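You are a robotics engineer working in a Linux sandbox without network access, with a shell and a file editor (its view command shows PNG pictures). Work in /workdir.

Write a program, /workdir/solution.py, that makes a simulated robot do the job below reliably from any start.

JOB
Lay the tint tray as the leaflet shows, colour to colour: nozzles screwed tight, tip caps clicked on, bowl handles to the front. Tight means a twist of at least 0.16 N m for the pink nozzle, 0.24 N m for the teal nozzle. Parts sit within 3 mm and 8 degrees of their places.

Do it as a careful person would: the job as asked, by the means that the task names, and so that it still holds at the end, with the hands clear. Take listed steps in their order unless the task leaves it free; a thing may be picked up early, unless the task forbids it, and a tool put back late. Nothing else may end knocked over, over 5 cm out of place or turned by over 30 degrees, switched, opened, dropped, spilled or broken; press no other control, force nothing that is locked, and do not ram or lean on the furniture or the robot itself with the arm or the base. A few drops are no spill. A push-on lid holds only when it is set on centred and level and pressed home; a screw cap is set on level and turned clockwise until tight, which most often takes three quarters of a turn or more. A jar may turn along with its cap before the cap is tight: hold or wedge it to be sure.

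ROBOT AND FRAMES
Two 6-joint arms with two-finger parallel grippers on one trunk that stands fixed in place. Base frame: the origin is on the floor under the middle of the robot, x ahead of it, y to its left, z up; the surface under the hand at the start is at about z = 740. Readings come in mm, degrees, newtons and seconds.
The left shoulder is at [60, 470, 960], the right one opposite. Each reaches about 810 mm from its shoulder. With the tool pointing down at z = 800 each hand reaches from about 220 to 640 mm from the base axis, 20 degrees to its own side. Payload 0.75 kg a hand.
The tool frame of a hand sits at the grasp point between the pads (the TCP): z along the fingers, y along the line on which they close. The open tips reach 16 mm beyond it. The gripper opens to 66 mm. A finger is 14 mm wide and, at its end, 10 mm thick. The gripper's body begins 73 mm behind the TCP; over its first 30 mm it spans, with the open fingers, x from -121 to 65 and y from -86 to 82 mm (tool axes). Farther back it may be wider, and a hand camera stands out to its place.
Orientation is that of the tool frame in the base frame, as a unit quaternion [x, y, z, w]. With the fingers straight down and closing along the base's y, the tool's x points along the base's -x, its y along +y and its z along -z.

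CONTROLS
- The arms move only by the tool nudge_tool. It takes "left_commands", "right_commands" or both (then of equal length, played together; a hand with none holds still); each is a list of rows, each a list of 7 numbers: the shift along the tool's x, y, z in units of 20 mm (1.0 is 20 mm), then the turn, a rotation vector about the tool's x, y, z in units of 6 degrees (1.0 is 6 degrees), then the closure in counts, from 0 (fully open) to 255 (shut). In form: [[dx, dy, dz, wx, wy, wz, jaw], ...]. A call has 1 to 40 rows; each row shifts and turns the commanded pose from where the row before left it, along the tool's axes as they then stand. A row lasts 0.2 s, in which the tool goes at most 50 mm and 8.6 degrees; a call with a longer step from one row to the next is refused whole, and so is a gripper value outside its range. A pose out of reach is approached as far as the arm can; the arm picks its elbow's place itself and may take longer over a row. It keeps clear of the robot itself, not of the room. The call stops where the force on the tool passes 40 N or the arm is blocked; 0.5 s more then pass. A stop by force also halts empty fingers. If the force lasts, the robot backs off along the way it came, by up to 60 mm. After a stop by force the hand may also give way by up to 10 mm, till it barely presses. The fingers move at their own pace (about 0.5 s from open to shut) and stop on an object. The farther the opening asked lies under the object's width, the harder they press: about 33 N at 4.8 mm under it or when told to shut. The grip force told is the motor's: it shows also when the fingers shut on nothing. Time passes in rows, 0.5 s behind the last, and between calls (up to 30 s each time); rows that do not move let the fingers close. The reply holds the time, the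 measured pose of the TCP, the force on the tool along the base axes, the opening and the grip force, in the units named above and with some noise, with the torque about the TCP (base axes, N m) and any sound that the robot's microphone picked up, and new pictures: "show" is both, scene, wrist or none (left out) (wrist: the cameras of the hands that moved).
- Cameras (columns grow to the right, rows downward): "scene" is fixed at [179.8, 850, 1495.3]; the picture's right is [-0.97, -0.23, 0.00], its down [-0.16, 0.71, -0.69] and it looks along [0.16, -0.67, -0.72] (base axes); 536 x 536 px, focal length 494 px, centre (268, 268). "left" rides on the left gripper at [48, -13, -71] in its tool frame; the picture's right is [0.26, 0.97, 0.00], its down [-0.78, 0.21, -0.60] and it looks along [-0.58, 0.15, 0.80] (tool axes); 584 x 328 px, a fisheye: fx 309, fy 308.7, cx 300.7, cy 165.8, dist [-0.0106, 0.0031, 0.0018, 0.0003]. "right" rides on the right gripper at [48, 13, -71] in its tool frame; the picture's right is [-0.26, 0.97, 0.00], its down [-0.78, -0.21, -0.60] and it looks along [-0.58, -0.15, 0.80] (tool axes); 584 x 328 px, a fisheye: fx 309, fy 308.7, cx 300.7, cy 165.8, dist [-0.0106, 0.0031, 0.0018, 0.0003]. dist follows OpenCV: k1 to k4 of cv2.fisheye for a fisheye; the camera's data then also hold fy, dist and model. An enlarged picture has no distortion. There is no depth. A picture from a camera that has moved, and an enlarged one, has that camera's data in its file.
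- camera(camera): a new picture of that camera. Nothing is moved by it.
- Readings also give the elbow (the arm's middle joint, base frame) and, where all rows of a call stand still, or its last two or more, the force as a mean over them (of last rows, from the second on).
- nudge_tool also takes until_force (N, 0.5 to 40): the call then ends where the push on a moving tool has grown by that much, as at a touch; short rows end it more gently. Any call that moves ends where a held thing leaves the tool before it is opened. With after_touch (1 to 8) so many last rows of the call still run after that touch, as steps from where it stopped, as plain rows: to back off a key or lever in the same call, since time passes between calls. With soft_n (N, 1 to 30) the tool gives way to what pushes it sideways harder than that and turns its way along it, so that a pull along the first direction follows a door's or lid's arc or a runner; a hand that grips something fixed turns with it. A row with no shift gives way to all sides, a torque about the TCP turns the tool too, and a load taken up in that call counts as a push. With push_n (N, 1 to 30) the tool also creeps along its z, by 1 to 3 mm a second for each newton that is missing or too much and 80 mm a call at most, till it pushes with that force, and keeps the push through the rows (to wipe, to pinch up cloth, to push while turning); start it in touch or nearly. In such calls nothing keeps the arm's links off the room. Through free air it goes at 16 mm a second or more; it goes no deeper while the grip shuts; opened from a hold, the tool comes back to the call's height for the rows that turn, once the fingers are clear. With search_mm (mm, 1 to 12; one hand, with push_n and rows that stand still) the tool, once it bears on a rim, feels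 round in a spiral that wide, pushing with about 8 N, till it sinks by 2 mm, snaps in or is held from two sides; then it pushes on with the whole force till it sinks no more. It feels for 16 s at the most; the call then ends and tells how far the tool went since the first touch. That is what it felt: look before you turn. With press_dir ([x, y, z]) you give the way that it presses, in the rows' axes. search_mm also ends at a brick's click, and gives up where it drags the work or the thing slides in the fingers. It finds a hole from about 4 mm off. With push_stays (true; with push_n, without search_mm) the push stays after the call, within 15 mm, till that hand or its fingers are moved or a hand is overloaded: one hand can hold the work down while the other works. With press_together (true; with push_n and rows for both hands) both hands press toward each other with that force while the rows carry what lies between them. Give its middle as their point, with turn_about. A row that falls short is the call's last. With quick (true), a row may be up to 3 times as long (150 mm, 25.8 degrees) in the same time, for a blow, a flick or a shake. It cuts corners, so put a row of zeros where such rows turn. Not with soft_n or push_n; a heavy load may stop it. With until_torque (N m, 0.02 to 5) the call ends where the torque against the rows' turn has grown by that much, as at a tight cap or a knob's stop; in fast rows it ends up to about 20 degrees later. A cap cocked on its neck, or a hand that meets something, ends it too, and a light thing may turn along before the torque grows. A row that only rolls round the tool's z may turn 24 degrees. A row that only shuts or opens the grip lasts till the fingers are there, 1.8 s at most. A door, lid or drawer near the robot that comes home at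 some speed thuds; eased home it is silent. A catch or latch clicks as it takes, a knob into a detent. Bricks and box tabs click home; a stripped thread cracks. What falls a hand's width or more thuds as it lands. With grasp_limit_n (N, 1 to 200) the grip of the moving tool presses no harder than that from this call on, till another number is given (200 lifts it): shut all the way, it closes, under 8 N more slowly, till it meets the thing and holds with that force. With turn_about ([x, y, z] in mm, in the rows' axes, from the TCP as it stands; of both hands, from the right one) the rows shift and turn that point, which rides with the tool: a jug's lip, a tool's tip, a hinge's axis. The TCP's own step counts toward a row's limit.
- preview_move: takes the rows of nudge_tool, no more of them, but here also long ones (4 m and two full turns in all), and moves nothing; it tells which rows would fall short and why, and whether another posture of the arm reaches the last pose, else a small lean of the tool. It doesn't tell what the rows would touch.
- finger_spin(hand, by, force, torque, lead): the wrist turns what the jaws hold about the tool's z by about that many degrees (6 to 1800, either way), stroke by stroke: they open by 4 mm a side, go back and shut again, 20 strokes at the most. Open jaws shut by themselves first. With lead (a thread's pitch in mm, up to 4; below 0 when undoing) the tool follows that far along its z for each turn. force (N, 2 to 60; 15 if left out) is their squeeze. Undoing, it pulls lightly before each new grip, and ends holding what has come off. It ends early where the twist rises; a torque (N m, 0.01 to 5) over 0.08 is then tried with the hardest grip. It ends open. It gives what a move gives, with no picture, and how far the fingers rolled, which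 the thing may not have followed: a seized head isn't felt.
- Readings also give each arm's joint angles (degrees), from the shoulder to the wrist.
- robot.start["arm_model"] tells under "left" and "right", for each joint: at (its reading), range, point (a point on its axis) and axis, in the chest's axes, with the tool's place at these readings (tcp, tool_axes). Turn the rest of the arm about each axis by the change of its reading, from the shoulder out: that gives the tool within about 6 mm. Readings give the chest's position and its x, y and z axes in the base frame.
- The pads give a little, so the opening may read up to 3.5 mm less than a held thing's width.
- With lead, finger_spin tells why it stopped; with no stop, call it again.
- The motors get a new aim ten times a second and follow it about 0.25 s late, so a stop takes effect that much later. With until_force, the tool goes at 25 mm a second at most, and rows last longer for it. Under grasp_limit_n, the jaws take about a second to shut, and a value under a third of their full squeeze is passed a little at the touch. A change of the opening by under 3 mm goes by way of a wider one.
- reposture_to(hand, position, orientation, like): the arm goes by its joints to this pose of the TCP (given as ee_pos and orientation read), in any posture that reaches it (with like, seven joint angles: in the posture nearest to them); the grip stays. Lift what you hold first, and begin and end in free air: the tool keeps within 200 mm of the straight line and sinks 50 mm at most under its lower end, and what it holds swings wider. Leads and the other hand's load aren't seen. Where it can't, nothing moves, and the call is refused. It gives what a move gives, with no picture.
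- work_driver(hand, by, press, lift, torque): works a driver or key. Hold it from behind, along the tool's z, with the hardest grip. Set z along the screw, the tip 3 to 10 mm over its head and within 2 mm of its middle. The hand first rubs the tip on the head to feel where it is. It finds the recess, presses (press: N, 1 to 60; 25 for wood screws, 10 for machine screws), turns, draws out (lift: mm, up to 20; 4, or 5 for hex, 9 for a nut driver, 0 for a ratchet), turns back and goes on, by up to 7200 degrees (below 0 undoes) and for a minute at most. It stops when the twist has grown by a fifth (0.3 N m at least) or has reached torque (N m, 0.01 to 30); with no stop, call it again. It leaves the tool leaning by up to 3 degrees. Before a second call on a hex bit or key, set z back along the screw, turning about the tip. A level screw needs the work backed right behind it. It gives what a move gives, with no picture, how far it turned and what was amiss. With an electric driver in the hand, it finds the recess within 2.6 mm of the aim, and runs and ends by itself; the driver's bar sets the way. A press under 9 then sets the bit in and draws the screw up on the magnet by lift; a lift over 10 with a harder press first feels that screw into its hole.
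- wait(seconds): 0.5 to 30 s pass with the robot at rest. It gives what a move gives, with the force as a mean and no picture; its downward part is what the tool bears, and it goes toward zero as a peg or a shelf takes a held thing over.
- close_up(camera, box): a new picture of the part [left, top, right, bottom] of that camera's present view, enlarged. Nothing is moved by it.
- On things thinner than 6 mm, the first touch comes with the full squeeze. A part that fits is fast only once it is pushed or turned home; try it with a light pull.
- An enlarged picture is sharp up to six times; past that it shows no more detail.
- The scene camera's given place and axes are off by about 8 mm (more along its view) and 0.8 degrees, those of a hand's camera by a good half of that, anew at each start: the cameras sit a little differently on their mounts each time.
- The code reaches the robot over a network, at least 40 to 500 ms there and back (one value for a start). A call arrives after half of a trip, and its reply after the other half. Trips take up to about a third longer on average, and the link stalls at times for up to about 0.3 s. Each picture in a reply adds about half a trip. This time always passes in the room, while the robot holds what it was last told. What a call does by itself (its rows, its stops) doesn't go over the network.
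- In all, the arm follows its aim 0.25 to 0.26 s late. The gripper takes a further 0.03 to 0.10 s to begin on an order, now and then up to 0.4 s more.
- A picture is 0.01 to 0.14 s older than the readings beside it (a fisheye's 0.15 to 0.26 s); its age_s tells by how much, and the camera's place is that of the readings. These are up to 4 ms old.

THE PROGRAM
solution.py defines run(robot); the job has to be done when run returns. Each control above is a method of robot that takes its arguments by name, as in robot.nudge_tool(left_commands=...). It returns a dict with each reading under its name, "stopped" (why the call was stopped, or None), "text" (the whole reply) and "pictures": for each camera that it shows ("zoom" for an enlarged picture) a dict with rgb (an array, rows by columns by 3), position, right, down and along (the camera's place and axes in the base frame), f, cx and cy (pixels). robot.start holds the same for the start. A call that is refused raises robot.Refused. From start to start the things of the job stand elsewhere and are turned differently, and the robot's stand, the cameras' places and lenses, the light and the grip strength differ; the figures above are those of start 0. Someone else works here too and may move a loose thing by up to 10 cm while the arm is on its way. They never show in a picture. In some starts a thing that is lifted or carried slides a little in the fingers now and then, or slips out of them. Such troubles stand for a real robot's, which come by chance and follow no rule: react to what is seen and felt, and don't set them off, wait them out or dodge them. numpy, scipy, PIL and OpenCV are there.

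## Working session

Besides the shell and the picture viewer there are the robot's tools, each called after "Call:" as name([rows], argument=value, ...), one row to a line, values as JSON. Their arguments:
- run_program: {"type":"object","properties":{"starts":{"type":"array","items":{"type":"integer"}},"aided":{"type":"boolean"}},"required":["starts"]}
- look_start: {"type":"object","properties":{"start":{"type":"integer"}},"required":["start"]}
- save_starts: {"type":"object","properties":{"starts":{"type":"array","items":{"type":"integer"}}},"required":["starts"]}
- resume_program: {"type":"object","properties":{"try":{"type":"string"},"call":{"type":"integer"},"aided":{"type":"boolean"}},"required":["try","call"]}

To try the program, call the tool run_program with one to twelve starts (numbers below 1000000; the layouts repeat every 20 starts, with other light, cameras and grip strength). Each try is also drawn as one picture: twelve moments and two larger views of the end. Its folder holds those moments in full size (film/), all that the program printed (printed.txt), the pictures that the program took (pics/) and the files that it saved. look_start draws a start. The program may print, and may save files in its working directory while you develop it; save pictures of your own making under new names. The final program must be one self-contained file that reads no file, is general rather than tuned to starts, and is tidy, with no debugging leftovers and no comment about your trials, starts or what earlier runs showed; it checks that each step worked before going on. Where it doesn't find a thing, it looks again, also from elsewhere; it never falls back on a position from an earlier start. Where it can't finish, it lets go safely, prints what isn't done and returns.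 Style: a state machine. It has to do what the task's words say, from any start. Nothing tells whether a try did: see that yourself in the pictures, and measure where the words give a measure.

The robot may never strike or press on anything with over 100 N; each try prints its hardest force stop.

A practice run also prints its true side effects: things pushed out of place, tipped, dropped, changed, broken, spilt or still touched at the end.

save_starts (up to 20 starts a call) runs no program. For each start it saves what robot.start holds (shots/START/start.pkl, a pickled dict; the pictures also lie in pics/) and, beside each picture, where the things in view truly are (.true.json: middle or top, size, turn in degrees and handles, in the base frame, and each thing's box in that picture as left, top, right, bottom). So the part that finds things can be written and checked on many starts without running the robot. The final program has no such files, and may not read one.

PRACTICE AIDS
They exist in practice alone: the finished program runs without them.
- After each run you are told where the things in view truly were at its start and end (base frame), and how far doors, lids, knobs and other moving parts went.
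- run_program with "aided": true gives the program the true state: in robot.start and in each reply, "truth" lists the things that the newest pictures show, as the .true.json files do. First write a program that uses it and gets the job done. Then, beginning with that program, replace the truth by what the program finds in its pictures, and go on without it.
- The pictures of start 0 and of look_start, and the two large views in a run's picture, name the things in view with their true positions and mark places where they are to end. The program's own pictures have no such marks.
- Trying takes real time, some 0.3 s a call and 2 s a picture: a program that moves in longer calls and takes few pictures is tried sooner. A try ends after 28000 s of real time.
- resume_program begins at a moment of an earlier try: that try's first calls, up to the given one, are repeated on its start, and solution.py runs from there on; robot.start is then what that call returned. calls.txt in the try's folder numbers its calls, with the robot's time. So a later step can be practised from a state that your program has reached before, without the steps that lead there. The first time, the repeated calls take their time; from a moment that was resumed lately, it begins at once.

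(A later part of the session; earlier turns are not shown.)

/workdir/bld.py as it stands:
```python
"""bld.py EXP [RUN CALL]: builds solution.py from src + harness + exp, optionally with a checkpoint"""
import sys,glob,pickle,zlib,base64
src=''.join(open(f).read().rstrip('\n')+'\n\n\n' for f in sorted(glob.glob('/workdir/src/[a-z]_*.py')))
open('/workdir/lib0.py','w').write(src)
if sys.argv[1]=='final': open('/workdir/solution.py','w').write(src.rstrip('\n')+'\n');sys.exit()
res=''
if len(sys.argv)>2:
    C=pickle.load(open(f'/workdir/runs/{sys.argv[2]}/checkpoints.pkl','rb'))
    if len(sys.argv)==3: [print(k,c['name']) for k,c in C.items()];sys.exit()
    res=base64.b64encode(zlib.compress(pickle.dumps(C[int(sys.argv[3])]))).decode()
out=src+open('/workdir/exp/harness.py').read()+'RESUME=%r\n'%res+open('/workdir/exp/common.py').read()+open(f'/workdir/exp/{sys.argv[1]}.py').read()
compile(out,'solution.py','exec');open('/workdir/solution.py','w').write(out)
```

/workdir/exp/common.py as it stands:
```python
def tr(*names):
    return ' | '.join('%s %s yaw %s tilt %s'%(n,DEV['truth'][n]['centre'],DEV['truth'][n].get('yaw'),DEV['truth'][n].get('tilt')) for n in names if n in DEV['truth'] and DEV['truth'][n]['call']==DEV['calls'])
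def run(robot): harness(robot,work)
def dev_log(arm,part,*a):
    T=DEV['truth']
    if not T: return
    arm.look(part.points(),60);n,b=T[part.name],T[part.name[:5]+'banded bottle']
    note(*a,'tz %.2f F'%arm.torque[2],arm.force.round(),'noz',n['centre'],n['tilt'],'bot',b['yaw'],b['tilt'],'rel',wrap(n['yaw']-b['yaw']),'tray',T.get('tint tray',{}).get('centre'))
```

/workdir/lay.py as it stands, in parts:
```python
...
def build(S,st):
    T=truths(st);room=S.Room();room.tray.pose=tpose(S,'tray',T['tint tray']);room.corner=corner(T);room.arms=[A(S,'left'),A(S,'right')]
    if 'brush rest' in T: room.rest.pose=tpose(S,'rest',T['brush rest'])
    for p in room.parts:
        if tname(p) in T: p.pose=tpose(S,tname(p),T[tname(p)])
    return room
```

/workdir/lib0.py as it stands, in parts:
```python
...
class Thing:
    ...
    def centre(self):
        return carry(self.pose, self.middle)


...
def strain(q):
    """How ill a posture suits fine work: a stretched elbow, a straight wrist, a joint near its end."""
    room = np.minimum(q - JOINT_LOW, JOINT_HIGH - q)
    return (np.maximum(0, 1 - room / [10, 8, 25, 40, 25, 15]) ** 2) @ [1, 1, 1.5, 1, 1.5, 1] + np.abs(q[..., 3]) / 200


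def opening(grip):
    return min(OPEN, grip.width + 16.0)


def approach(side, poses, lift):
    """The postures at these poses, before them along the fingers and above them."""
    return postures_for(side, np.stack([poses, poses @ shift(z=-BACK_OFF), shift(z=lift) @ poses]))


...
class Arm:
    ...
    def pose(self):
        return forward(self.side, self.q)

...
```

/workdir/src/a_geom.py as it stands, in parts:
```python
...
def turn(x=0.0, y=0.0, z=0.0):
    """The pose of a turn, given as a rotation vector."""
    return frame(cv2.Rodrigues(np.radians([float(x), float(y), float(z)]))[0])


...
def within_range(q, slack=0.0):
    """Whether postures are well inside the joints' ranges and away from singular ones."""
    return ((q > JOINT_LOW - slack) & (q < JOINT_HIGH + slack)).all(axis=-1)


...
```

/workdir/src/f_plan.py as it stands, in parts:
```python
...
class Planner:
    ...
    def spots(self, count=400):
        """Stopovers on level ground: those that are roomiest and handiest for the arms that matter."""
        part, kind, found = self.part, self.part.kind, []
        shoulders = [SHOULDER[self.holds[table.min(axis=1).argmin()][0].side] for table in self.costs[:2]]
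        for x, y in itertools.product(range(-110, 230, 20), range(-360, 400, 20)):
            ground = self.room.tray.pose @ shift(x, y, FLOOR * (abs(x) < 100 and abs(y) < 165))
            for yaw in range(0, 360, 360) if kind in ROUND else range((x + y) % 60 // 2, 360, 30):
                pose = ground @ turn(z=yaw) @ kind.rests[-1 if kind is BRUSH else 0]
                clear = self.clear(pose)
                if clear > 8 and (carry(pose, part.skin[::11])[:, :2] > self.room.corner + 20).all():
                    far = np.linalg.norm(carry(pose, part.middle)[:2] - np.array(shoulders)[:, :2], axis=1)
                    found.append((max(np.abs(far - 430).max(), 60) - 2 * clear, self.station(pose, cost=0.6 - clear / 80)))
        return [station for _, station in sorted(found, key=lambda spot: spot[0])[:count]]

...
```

```bash
cd /workdir && export OMP_NUM_THREADS=1 OPENBLAS_NUM_THREADS=1; sed -i 's/range(-360, 400, 20)/range(-360, 280, 20)/' src/f_plan.py; python bld.py final; time (seq 4 19 | xargs -P2 -n1 python p1.py)
```

```text
5 [p l4>-29,88,21 6] |bot p:2.0 t:5.1 |noz t:2.5 p:3.0 |tip p:2.7 t:3.0 |tub t:7.7(r9>-38,-80,26 r17>s) p:7.8(r8>-37,-80,26 l2>s) |bru t:4.2 p:2.9 |bow t:2.2 p:2.2 32s
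4 |bot t:2.4 p:4.6 |noz t:2.3 p:2.3 |tip p:2.0 t:2.6 |tub p:8.1(l37>-37,-80,26 l14>s) t:8.6(l26>49,-220,10 l0>s l30>s) |bru t:3.8 p:4.6(l2>s l17>s) |bow t:2.4 p:2.5 60s
6 |bot p:2.2 t:3.5 |noz t:2.4 p:2.9 |tip p:2.4 t:2.8 |tub p:6.6(r4>-38,-80,26 l7>s) t:7.6(r9>-38,-80,26 r17>s) |bru t:3.8 p:7.3(l40>-31,90,21 l0>s) |bow p:2.2 t:3.3 27s
7 |bot p:3.7 t:2.2 |noz t:3.3 p:5.4 |tip t:2.7 p:4.4(r1>-50,-80,16 l2>s) |tub p:5.9(r9>-38,-79,26 l0>s) t:5.8(r9>-38,-79,26 r0>s) |bru p:8.3(l38>-32,90,21 l0>s) t:FAIL(0,39) |bow p:2.3 t:2.3 41s
8 |bot p:1.7 t:2.4 |noz p:2.9 t:3.3 |tip t:1.9 p:2.1 |tub p:11.5(l37>149,-200,10 l14>s) t:8.6(l26>70,-220,10 l0>s l30>s) |bru t:3.9 p:5.3(l2>s l17>s) |bow t:2.7 p:6.0 107s
9 |bot p:1.7 t:2.4 |noz p:2.4 t:3.4 |tip t:2.1 p:2.1 |tub p:11.3(l41>150,-180,10 l14>s) t:8.2(l9>-38,-80,26 l0>s l30>s) |bru t:3.6 p:5.9(l2>s l17>s) |bow p:2.3 t:2.6 83s
10 |bot t:2.0 p:FAIL(0,166) |noz p:2.3 t:3.7 |tip p:1.7 t:3.0 |tub t:8.6(l21>-38,-80,26 l1>s l30>s) p:11.5(l42>-38,79,26 l14>s) |bru t:4.2 p:6.1(l3>s l17>s) |bow p:2.4 t:2.5 75s
11 |bot t:2.0 p:FAIL(0,163) |noz p:5.7(r4>-30,-80,32 l1>s) t:3.2 |tip p:2.3 t:2.9 |tub t:8.3(l42>-37,80,26 l0>s l30>s) p:6.5(l42>-37,80,26 l0>s) |bru t:3.7 p:5.1(l3>s l17>s) |bow p:2.3 t:2.3 65s
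13 [p l5>-29,88,21 6] |bot p:2.5 t:2.5 |noz p:3.0 t:2.9 |tip t:2.5 p:3.0 |tub t:5.8(r3>-38,-80,26 r0>s) p:6.1(r3>-38,-80,26 l1>s) |bru p:2.8 t:FAIL(0,46) |bow p:2.2 t:2.5 29s
12 [p l10>-29,-71,21 7] |bot p:3.2 t:2.9 |noz t:2.9 p:5.8(r4>-30,0,32 l1>s) |tip t:2.8 p:4.3(r1>-70,-200,9 l2>s) |tub p:7.3(r23>-37,80,26 l14>s) t:7.6(r3>-38,-80,26 r0>s) |bru p:2.9 t:FAIL(0,58) |bow t:2.5 p:2.6 54s
14 [p l6>-29,88,21 6] |bot p:2.5 t:1.8 |noz t:2.9 p:3.8 |tip t:2.5 p:2.7 |tub p:5.9(r9>-38,-80,26 l0>s) t:6.0(r9>-37,-80,26 r0>s) |bru p:2.8 t:FAIL(0,41) |bow p:2.2 t:2.3 46s
16 [p l4>-29,88,21 6] |bot p:2.0 t:5.3 |noz p:2.9 t:3.1 |tip t:2.2 p:2.4 |tub t:6.8(r5>-38,-80,26 r13>s) p:7.3(r8>-38,-80,26 l2>s) |bru p:2.9 t:4.2 |bow t:2.2 p:2.2 37s
15 [p l3>-34,-68,21 6] |bot t:2.4 p:FAIL(0,179) |noz p:3.1 t:3.2 |tip p:2.1 t:2.9 |tub t:8.7(r20>-29,-280,10 l14>s l30>s) p:8.5(r36>-29,-280,10 l14>s) |bru p:3.3 t:3.6 |bow p:2.3 t:2.6 81s
17 |bot p:2.4 t:2.6 |noz p:3.3 t:3.3 |tip p:2.5 t:2.7 |tub t:8.3(l38>-38,79,26 l0>s l30>s) p:6.4(r25>-38,-80,26 l0>s) |bru t:3.8 p:6.3(l24>s l17>s) |bow t:2.2 p:2.3 48s
18 [p l9>-32,-69,21 6] |bot t:2.0 p:FAIL(0,171) |noz t:2.9 p:5.5(r4>-89,-219,25 l1>s) |tip p:2.1 t:2.7 |tub p:6.6(l38>-37,80,26 l0>s) t:7.3(r20>-69,-339,10 r13>s) |bru p:3.0 t:3.5 |bow t:2.3 p:2.3 56s
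19 |bot p:1.7 t:1.9 |noz p:2.3 t:3.3 |tip p:2.4 t:2.5 |tub p:8.2(l37>-38,-80,26 l14>s) t:8.8(r21>-30,-260,10 l14>s l30>s) |bru t:3.8 p:5.0 |bow p:2.4 t:2.7 79s
real	8m14.455s
user	15m17.304s
sys	0m5.606s
```

```bash
cd /workdir && export OMP_NUM_THREADS=1 OPENBLAS_NUM_THREADS=1; cat > p3.py <<'E'
import sys,numpy as np,lib0 as S,dbg
from lay import *
name=sys.argv[1]
for st in map(int,sys.argv[2:]):
    room=build(S,st);p=next(p for p in room.parts if p.name==name);print('==',st,p.centre().round(),'axis',p.pose[:3,2].round(2))
    lift=32
    for arm in room.arms:
        res=[]
        for gi,g in enumerate(p.kind.grips):
            for a in g.angles:
                tool=p.pose@S.turn(z=a)@g.pose
                if tool[2,2]>.1 or abs(tool[2,1])>.65: continue
                Q=S.approach(arm.side,tool,lift)
                if not S.within_range(Q).all(): continue
                w=min(dbg.why(S,room,arm,q,round(S.opening(g)),[p]) for q in Q);res.append((round(float(w[0]),1),w[1],gi,a,round(float(S.strain(Q).max()),1)))
        print('  ',arm.side,len(res),sorted(res)[::-1][:4])
E
python p3.py 'teal brush' 3 7 12 13 14;  python p3.py 'pink bottle' 10 11 15 18
```

```text
== 3 [601.  35. 753.] axis [-0.05  1.    0.  ]
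   left 7 [(-0.3, 'fingA-table', 8, 150, 0.9), (-0.4, 'fingB-table', 2, 330, 0.6), (-0.8, 'fingA-table', 7, 150, 0.9), (-10.1, 'bracket-pink bowl', 1, 330, 0.5)]
   right 0 []
== 7 [695. 117. 753.] axis [-0.09  1.    0.  ]
   left 0 []
   right 0 []
== 12 [635.  54. 753.] axis [0.14 0.99 0.  ]
   left 0 []
   right 0 []
== 13 [623.  85. 753.] axis [0.05 1.   0.  ]
   left 5 [(-0.3, 'fingA-table', 8, 150, 0.1), (-0.4, 'fingB-table', 2, 330, 0.1), (-0.8, 'fingA-table', 7, 150, 0.6), (-0.9, 'fingB-table', 1, 330, 0.5)]
   right 0 []
== 14 [634.  61. 753.] axis [-0.12  0.99  0.  ]
   left 3 [(-0.8, 'fingA-table', 7, 150, 0.7), (-0.9, 'fingB-table', 1, 330, 0.5), (-1.7, 'fingB-brush rest', 0, 330, 1.1)]
   right 0 []
== 10 [635. -83. 797.] axis [0. 0. 1.]
   left 0 []
   right 70 [(-54.3, 'link-shelf', 21, 0, 0.5), (-54.4, 'link-shelf', 23, 180, 0.5), (-56.0, 'link-shelf', 20, 0, 0.4), (-57.2, 'link-shelf', 22, 180, 0.4)]
== 11 [682. -93. 797.] axis [0. 0. 1.]
   left 0 []
   right 39 [(-28.0, 'link-shelf', 23, 180, 0.8), (-28.3, 'link-shelf', 21, 0, 0.7), (-31.2, 'link-shelf', 20, 0, 0.5), (-32.7, 'link-shelf', 22, 180, 0.4)]
== 15 [605. -92. 797.] axis [0. 0. 1.]
   left 0 []
   right 93 [(-39.1, 'link-shelf', 23, 165, 0.5), (-39.1, 'link-shelf', 21, 345, 0.5), (-40.0, 'link-shelf', 21, 0, 0.5), (-40.1, 'link-shelf', 20, 0, 0.5)]
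== 18 [ 680. -144.  797.] axis [0. 0. 1.]
   left 0 []
   right 61 [(-20.0, 'link-shelf', 23, 165, 0.9), (-20.4, 'link-shelf', 21, 345, 0.8), (-23.6, 'link-shelf', 20, 345, 0.5), (-24.1, 'link-shelf', 20, 0, 0.5)]
```

```bash
cd /workdir && ls && wc -l src/* && cat bld.py && cat src/a_geom* src/b_view*
```

```text
an1.py
an2.py
bld.py
c1.py
c2.py
dbg.py
dev.py
ed.py
exp
f1.py
f2.py
f3.py
f4.py
f5.py
fi.py
fi.sh
fit0.py
js.py
lay.py
lg.py
lib0.py
mk.sh
mont.py
nt.sh
obs1.pkl
old
ov.py
p1.py
p2.py
p3.py
pics
plot.py
r1.py
runs
shots
sim.py
solution.py
src
start0
tab.py
  164 src/a_geom.py
  276 src/b_view.py
  134 src/c_shapes.py
   97 src/d_parts.py
  152 src/e_room.py
  268 src/f_plan.py
  352 src/g_arm.py
  110 src/h_sight.py
  156 src/i_find.py
  191 src/j_skills.py
   74 src/k_scout.py
   87 src/l_job.py
 2061 total
"""bld.py EXP [RUN CALL]: builds solution.py from src + harness + exp, optionally with a checkpoint"""
import sys,glob,pickle,zlib,base64
src=''.join(open(f).read().rstrip('\n')+'\n\n\n' for f in sorted(glob.glob('/workdir/src/[a-z]_*.py')))
open('/workdir/lib0.py','w').write(src)
if sys.argv[1]=='final': open('/workdir/solution.py','w').write(src.rstrip('\n')+'\n');sys.exit()
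res=''
if len(sys.argv)>2:
    C=pickle.load(open(f'/workdir/runs/{sys.argv[2]}/checkpoints.pkl','rb'))
    if len(sys.argv)==3: [print(k,c['name']) for k,c in C.items()];sys.exit()
    res=base64.b64encode(zlib.compress(pickle.dumps(C[int(sys.argv[3])]))).decode()
out=src+open('/workdir/exp/harness.py').read()+'RESUME=%r\n'%res+open('/workdir/exp/common.py').read()+open(f'/workdir/exp/{sys.argv[1]}.py').read()
compile(out,'solution.py','exec');open('/workdir/solution.py','w').write(out)
"""Lays the tint tray: bottles, nozzles, tip caps, tubes, brushes and bowls, in the leaflet's order.

Units are mm, degrees and newtons; poses are 4 x 4 matrices in the base frame.
"""
import collections
import contextlib
import dataclasses
import functools
import itertools

import cv2
import numpy as np
from scipy.ndimage import gaussian_filter1d, maximum_filter1d, median_filter
from scipy.optimize import least_squares
from scipy.spatial import ConvexHull, cKDTree
from scipy.spatial.distance import cdist
from scipy.spatial.transform import Rotation

# ---------------------------------------------------------------- geometry

UP = np.array([0.0, 0.0, 1.0])


def norm(v):
    return float(np.linalg.norm(v))


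def unit(v):
    return np.asarray(v, float) / max(norm(v), 1e-9)


def wrap(angle):
    return (angle + 180.0) % 360.0 - 180.0


def angle_between(a, b):
    return float(np.degrees(np.arccos(np.clip(unit(a) @ unit(b), -1.0, 1.0))))


def frame(rotation=None, place=(0, 0, 0)):
    pose = np.eye(4)
    if rotation is not None:
        pose[:3, :3] = rotation
    pose[:3, 3] = place
    return pose


def shift(x=0.0, y=0.0, z=0.0):
    return frame(None, (x, y, z))


def turn(x=0.0, y=0.0, z=0.0):
    """The pose of a turn, given as a rotation vector."""
    return frame(cv2.Rodrigues(np.radians([float(x), float(y), float(z)]))[0])


def turn_of(pose):
    return np.degrees(Rotation.from_matrix(pose[:3, :3]).as_rotvec())


def invert(pose):
    return frame(pose[:3, :3].T, -pose[:3, :3].T @ pose[:3, 3])


def carry(pose, points):
    return np.asarray(points, float) @ pose[:3, :3].T + pose[:3, 3]


def step(x):
    """The pose of three shifts and three turns."""
    return shift(*x[:3]) @ turn(*x[3:6])


def step_of(pose):
    return np.r_[pose[:3, 3], turn_of(pose)]


def blend(a, b, t):
    return a @ step(step_of(invert(a) @ b) * t)


def heading(v):
    return float(np.degrees(np.arctan2(v[1], v[0])))


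def squared_up(rotation):
    u, _, vt = np.linalg.svd(rotation)
    return u @ vt


# ---------------------------------------------------------------- the arms' kinematics

SHOULDER = {"left": np.array([60.0, 470.0, 960.0]), "right": np.array([60.0, -470.0, 960.0])}
UPPER_ARM = np.array([59.55, 0.0, 300.0])
FOREARM = 300.0
HAND = 199.7
JOINT_LOW = np.array([-150.0, -95.0, 20.0, -160.0, 12.0, -168.0])
JOINT_HIGH = np.array([150.0, 68.0, 160.0, 160.0, 120.0, 168.0])


def _about_z(angle):
    c, s = np.cos(np.radians(angle)), np.sin(np.radians(angle))
    return np.array([[c, -s, 0.0], [s, c, 0.0], [0.0, 0.0, 1.0]])


def _about_y(angle):
    c, s = np.cos(np.radians(angle)), np.sin(np.radians(angle))
    return np.array([[c, 0.0, s], [0.0, 1.0, 0.0], [-s, 0.0, c]])


def links(side, q):
    """The elbow, the wrist and the tool's pose at the joint angles q."""
    waist = _about_z(q[0])
    elbow = SHOULDER[side] + waist @ _about_y(q[1]) @ UPPER_ARM
    forearm = waist @ _about_y(q[1] + q[2])
    wrist = elbow + FOREARM * forearm[:, 2]
    tool = forearm @ _about_z(-q[3]) @ _about_y(q[4]) @ _about_z(-q[5])
    return elbow, wrist, frame(tool, wrist + HAND * tool[:, 2])


def forward(side, q):
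    return links(side, q)[2]


def postures_for(side, poses):
    """The joint angles, elbow up, that give these poses of the tool; not numbers beyond the arm's reach."""
    x, y, z = np.moveaxis(poses[..., :3, 3] - HAND * poses[..., :3, 2] - SHOULDER[side], -1, 0)
    upper, crook = norm(UPPER_ARM), np.arctan2(UPPER_ARM[0], UPPER_ARM[2])
    cosine = (x * x + y * y + z * z - upper ** 2 - FOREARM ** 2) / (2 * upper * FOREARM)
    bend = np.arccos(np.where(np.abs(cosine) < 1, cosine, np.nan))
    waist, lean = np.arctan2(y, x), np.arctan2(np.hypot(x, y), z) - np.arctan2(FOREARM * np.sin(bend), upper + FOREARM * cosine)
    ahead, left, up = np.moveaxis(poses[..., :3, :3], (-2, -1), (0, 1))
    ahead, left = np.cos(waist) * ahead + np.sin(waist) * left, np.cos(waist) * left - np.sin(waist) * ahead
    ahead, along = np.cos(lean + bend) * ahead - np.sin(lean + bend) * up, np.sin(lean + bend) * ahead + np.cos(lean + bend) * up
    hand = [-np.arctan2(left[2], ahead[2]), np.arctan2(np.hypot(left[2], ahead[2]), along[2]), -np.arctan2(along[1], -along[0])]
    return np.degrees(np.stack([waist, lean - crook, bend + crook] + hand, axis=-1))


def within_range(q, slack=0.0):
    """Whether postures are well inside the joints' ranges and away from singular ones."""
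    return ((q > JOINT_LOW - slack) & (q < JOINT_HIGH + slack)).all(axis=-1)


def posture(side, pose, slack=0.0):
    q = postures_for(side, pose)
    return q if within_range(q, slack) else None


def jacobian(side, q):
    """The tool's shift (mm) and turn (degrees), in base axes, for one degree of each joint."""
    pose = forward(side, q)
    columns = []
    for change in np.eye(6) * 0.01:
        moved = forward(side, q + change)
        spin = moved[:3, :3] @ pose[:3, :3].T
        columns.append(np.r_[moved[:3, 3] - pose[:3, 3], np.degrees([spin[2, 1], spin[0, 2], spin[1, 0]])] / 0.01)
    return np.array(columns).T


def pointing(place, yaw, lean=0.0):
    """The tool pointing down, leaning by `lean` toward the heading `yaw`, its camera behind."""
    return shift(*place) @ turn(z=yaw) @ turn(y=180.0 - lean)


# ---------------------------------------------------------------- pictures and outlines

PINK, TEAL, DARK, PLAIN = 1, -1, 2, 0


def camera_pose(picture):
    axes = np.c_[picture["right"], picture["down"], picture["along"]]
    return frame(squared_up(axes), picture["position"])


class View:
    """A picture and the pose of the camera that took it."""

    def __init__(self, picture, pose=None):
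        self.given = camera_pose(picture)
        self.pose = self.given if pose is None else pose
        self.focal = np.array([picture["f"], picture.get("fy", picture["f"])], float)
        self.centre = np.array([picture["cx"], picture["cy"]], float)
        self.dist = picture["dist"] if picture.get("model") == "fisheye" else None
        self.doubt, self.fingers = 0.7, []
        self.rgb = picture["rgb"]
        self.size = np.array(self.rgb.shape[1::-1], float)
        colour = self.rgb.astype(np.float32)
        self.redness = colour[..., 0] - colour[..., 1]
        self.whiteness = np.ascontiguousarray(colour.min(axis=2))
        wooden = colour[..., 1] - colour[..., 2] > 0.25 * np.abs(self.redness)
        self.hue = self.redness / (np.maximum(colour[..., 0], colour[..., 1]) + 12.0) * ~wooden
        self.tint = np.clip((self.hue - 0.20) / 0.10, 0, 1) - np.clip((-self.hue - 0.30) / 0.12, 0, 1)

    def mask(self, colour):
        """Where the picture shows this colour: its clear patches and their paler seams."""
        clear = (self.hue * colour > {PINK: 0.32, TEAL: 0.42}[colour]).astype(np.uint8)
        seamed = cv2.dilate(clear, np.ones((5, 5), np.uint8)) * (self.hue * colour > {PINK: 0.18, TEAL: 0.26}[colour])
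        return cv2.morphologyEx(seamed, cv2.MORPH_CLOSE, np.ones((5, 5), np.uint8))

    def pixels(self, local):
        """The pixels of points that are given in the camera's own axes."""
        if self.dist is None:
            return self.centre + self.focal * local[..., :2] / np.maximum(local[..., 2:], 1e-3)
        radius = np.hypot(local[..., 0], local[..., 1]) + 1e-9
        angle = np.arctan2(radius, local[..., 2])
        bent = angle * np.polyval(np.r_[self.dist[::-1], 1.0], angle ** 2)
        return self.centre + self.focal * local[..., :2] * (bent / radius)[..., None]

    def project(self, points):
        return self.pixels(carry(invert(self.pose), points))

    def on_level(self, pixels, height):
        """The points at this height that an undistorted picture shows at these pixels."""
        flat = (np.atleast_2d(pixels) - self.centre) / self.focal
        rays = np.c_[flat, np.ones(len(flat))] @ self.pose[:3, :3].T
        return self.pose[:3, 3] + rays * ((height - self.pose[2, 3]) / np.minimum(rays[:, 2], -1e-3))[:, None]

    def inside(self, pixels, margin=3.0):
        return ((pixels > margin) & (pixels < self.size - margin)).all(axis=-1)

    def scale_at(self, point):
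        """Pixels to the mm at this point."""
        return self.focal[0] / max(norm(point - self.pose[:3, 3]), 40.0)

    def box_around(self, points, span):
        """The part of the picture that shows these points, at least `span` wide where they are."""
        pixels = np.clip(self.project(points), 0, self.size)
        low, high = pixels.min(axis=0), pixels.max(axis=0)
        half = np.minimum(max((high - low).max() + 16, span * self.scale_at(np.mean(points, axis=0))), self.size) / 2
        middle = np.clip((low + high) / 2, half, self.size - half)
        return [int(v) for v in np.r_[middle - half, middle + half]]


def sample(image, pixels):
    grid = (pixels - 0.5).astype(np.float32)
    return cv2.remap(image, grid[..., 0], grid[..., 1], cv2.INTER_LINEAR, borderMode=cv2.BORDER_REPLICATE)


def depth_inside(polygon, pixels):
    """How far the pixels lie inside a convex polygon; below zero outside."""
    edge = np.roll(polygon, -1, axis=0) - polygon
    normal = np.c_[edge[:, 1], -edge[:, 0]] / (np.linalg.norm(edge, axis=1)[:, None] + 1e-9)
    return ((polygon * normal).sum(axis=1) - pixels @ normal.T).min(axis=1)


class Patch:
    """A convex piece of a thing as one view shows it, with the rims of its bore, if it has one."""

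    def __init__(self, view, pose, piece, slack):
        self.piece, self.colour, self.slack = piece, piece.colour, slack
        self.to_piece = invert(pose)
        eye = carry(self.to_piece, view.pose[:3, 3])
        self.front = piece.faces[piece.faces @ np.r_[eye, 1.0] > 0]
        self.loops = [self._loop(view, invert(view.pose) @ pose, points) for points in [piece.points] + piece.bore]
        self.low, self.high = self.loops[0][1].min(axis=0), self.loops[0][1].max(axis=0)

    @staticmethod
    def _loop(view, to_camera, points):
        pixels = view.pixels(carry(to_camera, points))
        order = cv2.convexHull(pixels.astype(np.float32), returnPoints=False).ravel()
        return points[order], pixels[order]

    def covers(self, pixels, margin):
        """Which pixels it fills, or misses by less than the margin."""
        filled = ((pixels > self.low - margin) & (pixels < self.high + margin)).all(axis=1)
        if filled.any():
            filled &= depth_inside(self.loops[0][1], pixels) > -margin
            if len(self.loops) > 1:
                filled &= ~np.all([depth_inside(rim, pixels) > margin for _, rim in self.loops[1:]], axis=0)
        return filled

    def behind(self, points):
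        """Which of these points of the room it cannot hide, since it lies behind them."""
        return (carry(self.to_piece, points) @ self.front[:, :3].T + self.front[:, 3] > -0.3).any(axis=1)

    def hides(self, points, pixels):
        hidden = self.covers(pixels, self.slack)
        if len(self.loops) > 1:
            hidden &= depth_inside(self.loops[-1][1], pixels) < self.slack
        return hidden & ~self.behind(points) if hidden.any() else hidden

    def border(self, spacing):
        """Points along the outline: in the thing's frame, as pixels, and their outward normals."""
        found = []
        for k, (points, pixels) in enumerate(self.loops):
            edge = np.roll(pixels, -1, axis=0) - pixels
            length = np.linalg.norm(edge, axis=1) + 1e-9
            run = np.r_[0.0, np.cumsum(length)]
            count = int(np.clip(run[-1] / spacing, 16, 160))
            at = (np.arange(count) + 0.5) * run[-1] / count
            i = np.searchsorted(run, at) - 1
            t = ((at - run[i]) / length[i])[:, None]
            spot = pixels[i] + edge[i] * t
            normal = np.c_[edge[i, 1], -edge[i, 0]] / length[i, None] * (-1 if k else 1)
            keep = np.ones(count, bool)
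            for m, (_, rim) in enumerate(self.loops):
                if k and m and m != k:
                    keep &= depth_inside(rim, spot) > 1.0
            point = points[i] * (1 - t) + np.roll(points, -1, axis=0)[i] * t
            found.append((point[keep], spot[keep], normal[keep]))
        return [np.concatenate(column) for column in zip(*found)]


def patches(view, pose, pieces, slack=0.0):
    """The pieces that lie in front of the camera and in its picture."""
    ahead = invert(view.pose)[2] @ pose
    found = [Patch(view, pose, piece, slack) for piece in pieces if (piece.points @ ahead[:3] + ahead[3]).max() > 30]
    return [patch for patch in found if (patch.high > 0).all() and (patch.low < view.size).all()]


def outline(view, pose, pieces, others=(), spacing=6.0):
    """The visible colour borders of a thing: its points, their pixels, their normals and colours."""
    own = patches(view, pose, pieces)
    found = [(np.zeros((0, 3)), np.zeros((0, 2)), np.zeros((0, 2)), np.zeros(0))]
    for patch in own:
        point, spot, normal = patch.border(spacing)
        colour, place = np.full(len(point), patch.colour), carry(pose, point)
        rest = [other for other in own if other is not patch]
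        if patch.colour == PLAIN:
            for other in rest:
                if other.colour in (PINK, TEAL):
                    joint = other.piece.distance(point) < 0.2
                    colour[joint & other.covers(spot + 2.0 * normal, -1.0) & other.behind(place)] = other.colour
            normal = -normal
        elif patch.colour != DARK and not patch.piece.bore:
            inward = patch.piece.points.mean(axis=0) - point
            place = carry(pose, point + 1.2 * inward / np.linalg.norm(inward, axis=1)[:, None])
        keep = view.inside(spot) & (colour != PLAIN)
        for other in rest + list(others):
            if not keep.any():
                break
            if other.colour == patch.colour != PLAIN:
                keep &= ~other.covers(spot + 2.0 * normal, other.slack + 0.5)
            keep &= ~other.hides(place, spot - 2.0 * normal)
        found.append((point[keep], spot[keep], normal[keep], colour[keep]))
    return [np.concatenate(column) for column in zip(*found)]


def find_edges(view, spot, normal, colour, reach):
    """How far along each normal the picture's colour border lies, and whether there is one."""
    offsets = np.arange(-reach - 3.0, reach + 4.0)
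    pixels = spot[:, None] + normal[:, None] * offsets[None, :, None]
    dark = (colour == DARK)[:, None]
    profile = np.where(dark, -sample(view.whiteness, pixels), sample(view.redness, pixels) * colour[:, None])
    fall = -gaussian_filter1d(profile, 1.0, axis=1, order=1)[:, 2:-2]
    inner, outer, offsets = profile[:, 1:-5], profile[:, 5:-1], offsets[2:-2]
    peak = (fall[:, 1:-1] >= fall[:, :-2]) & (fall[:, 1:-1] > fall[:, 2:])
    peak &= np.where(dark, inner > 0.9 * outer, (inner > 12) & (outer < 0.55 * inner + 2))
    merit = np.where(peak, np.minimum(fall[:, 1:-1], 15) * np.exp(-0.5 * (offsets[1:-1] / (0.8 * reach)) ** 2), 0)
    k, rows = merit.argmax(axis=1) + 1, np.arange(len(spot))
    before, top, after = fall[rows, k - 1], fall[rows, k], fall[rows, k + 1]
    offset = offsets[k] + 0.5 * (before - after) / np.minimum(before - 2 * top + after, -1e-6)
    return offset, (merit.max(axis=1) > 2) & view.inside(spot + normal * offset[:, None])


class Fit:
    """A thing's pose, fitted to its outline in one or more views.

    `spread` is how far each of the pose's three shifts and three turns, in the axes of `about`,
    is expected to be off; a zero holds it fast. Each view may be off by its own `doubt` besides.
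    """

    def __init__(self, views, pieces, pose, spread, about, reaches, others=None, start=None):
        self.views, self.pieces = views, pieces
        self.others = others or [()] * len(views)
        self.about, self.rest = about, invert(about) @ pose
        doubts = [view.doubt if len(views) > 1 else 0.0 for view in views]
        self.prior = 1.0 / np.maximum(np.r_[spread, np.repeat(doubts, 3)], 1e-4) ** 2
        self.x = np.zeros(len(self.prior)) if start is None else start.x
        self.information = np.zeros((len(self.x), len(self.x)))
        self.found, self.expected = np.zeros(len(views), int), np.zeros(len(views), int)
        for reach in reaches:
            self._round(reach)
        self.pose = self.about @ step(self.x[:6]) @ self.rest
        self.count = int(self.found.sum())
        self.support = self.count / max(self.expected.sum(), 1)
        self.good = self.count >= 10 and self.support >= 0.4
        self.denied = self.expected.sum() >= 16 and self.support < 0.3

    def seen_in(self, k, change=0.0):
        """The pose as view k alone has it."""
        return self.about @ step(self.x[:6] + np.r_[self.x[6 + 3 * k:9 + 3 * k], 0, 0, 0] + change) @ self.rest

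    def doubt_at(self, point):
        """How unsure the place of this point of the thing is."""
        slope = np.c_[np.eye(3), np.radians(np.cross(np.eye(3), carry(self.rest, point)).T)]
        return float(np.sqrt(np.trace(slope @ np.linalg.inv(self.information + np.diag(self.prior))[:6, :6] @ slope.T)))

    def _round(self, reach):
        error, slope, source = np.zeros(0), np.zeros((0, len(self.x))), np.zeros(0, int)
        for k, (view, others) in enumerate(zip(self.views, self.others)):
            point, spot, normal, colour = outline(view, self.seen_in(k), self.pieces, others)
            self.expected[k] = len(point)
            if len(point):
                offset, good = find_edges(view, spot, normal, colour, reach)
                here, *near = [(view.project(carry(self.seen_in(k, change), point[good])) * normal[good]).sum(axis=1)
                               for change in np.r_[np.zeros((1, 6)), np.eye(6) * 0.01]]
                rows = np.zeros((good.sum(), len(self.x)))
                rows[:, :6] = (np.array(near) - here).T / 0.01
                rows[:, 6 + 3 * k:9 + 3 * k] = rows[:, :3]
                error, slope, source = np.r_[error, -offset[good]], np.r_[slope, rows], np.r_[source, [k] * len(rows)]
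        scale, change = max(0.7, reach / 4.0), np.zeros(len(self.x))
        for _ in range(4):
            weight = 0.25 / (scale ** 2 + (error + slope @ change) ** 2)
            self.information = slope.T @ (slope * weight[:, None])
            change = -np.linalg.solve(self.information + np.diag(self.prior), slope.T @ (weight * error) + self.prior * self.x)
        self.x = self.x + change
        self.found = np.bincount(source[np.abs(error + slope @ change) < 1.6].astype(int), minlength=len(self.views))


def match_roughly(view, pose, pieces, reach):
    """The pose that slides, turns and scales a thing's outline onto its colours in the picture."""
    point, spot, normal, colour = outline(view, pose, pieces, spacing=12.0)
    if len(point) < 12:
        return pose
    tint = np.pad(cv2.GaussianBlur(view.tint, (0, 0), 2), 1)
    across, down = (grid.ravel() for grid in np.meshgrid(*[np.arange(-reach, reach + 1, 3)] * 2))

    def tint_at(pixels):
        rows = np.clip(pixels[:, 1:] + down + 1, 0, tint.shape[0] - 1).astype(int)
        return tint[rows, np.clip(pixels[:, :1] + across + 1, 0, tint.shape[1] - 1).astype(int)]

    best, target, middle = -1.0, spot, spot.mean(axis=0)
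    for roll in (-6, -3, 0, 3, 6):
        for size in (0.94, 1.0, 1.06):
            moved = middle + (spot - middle) @ turn(z=roll)[:2, :2].T * size
            merit = (colour[:, None] * (tint_at(moved - 3 * normal) - tint_at(moved + 4 * normal))).mean(axis=0)
            k = merit.argmax()
            if merit[k] > best:
                best, target = merit[k], moved + [across[k], down[k]]

    def placed(x):
        return view.pose @ step(x) @ invert(view.pose) @ pose

    def misses(x):
        return np.r_[(view.project(carry(placed(x), point)) - target).ravel() / 10, x[:3] / 6, x[3:] / 4]

    return placed(least_squares(misses, np.zeros(6)).x)
```

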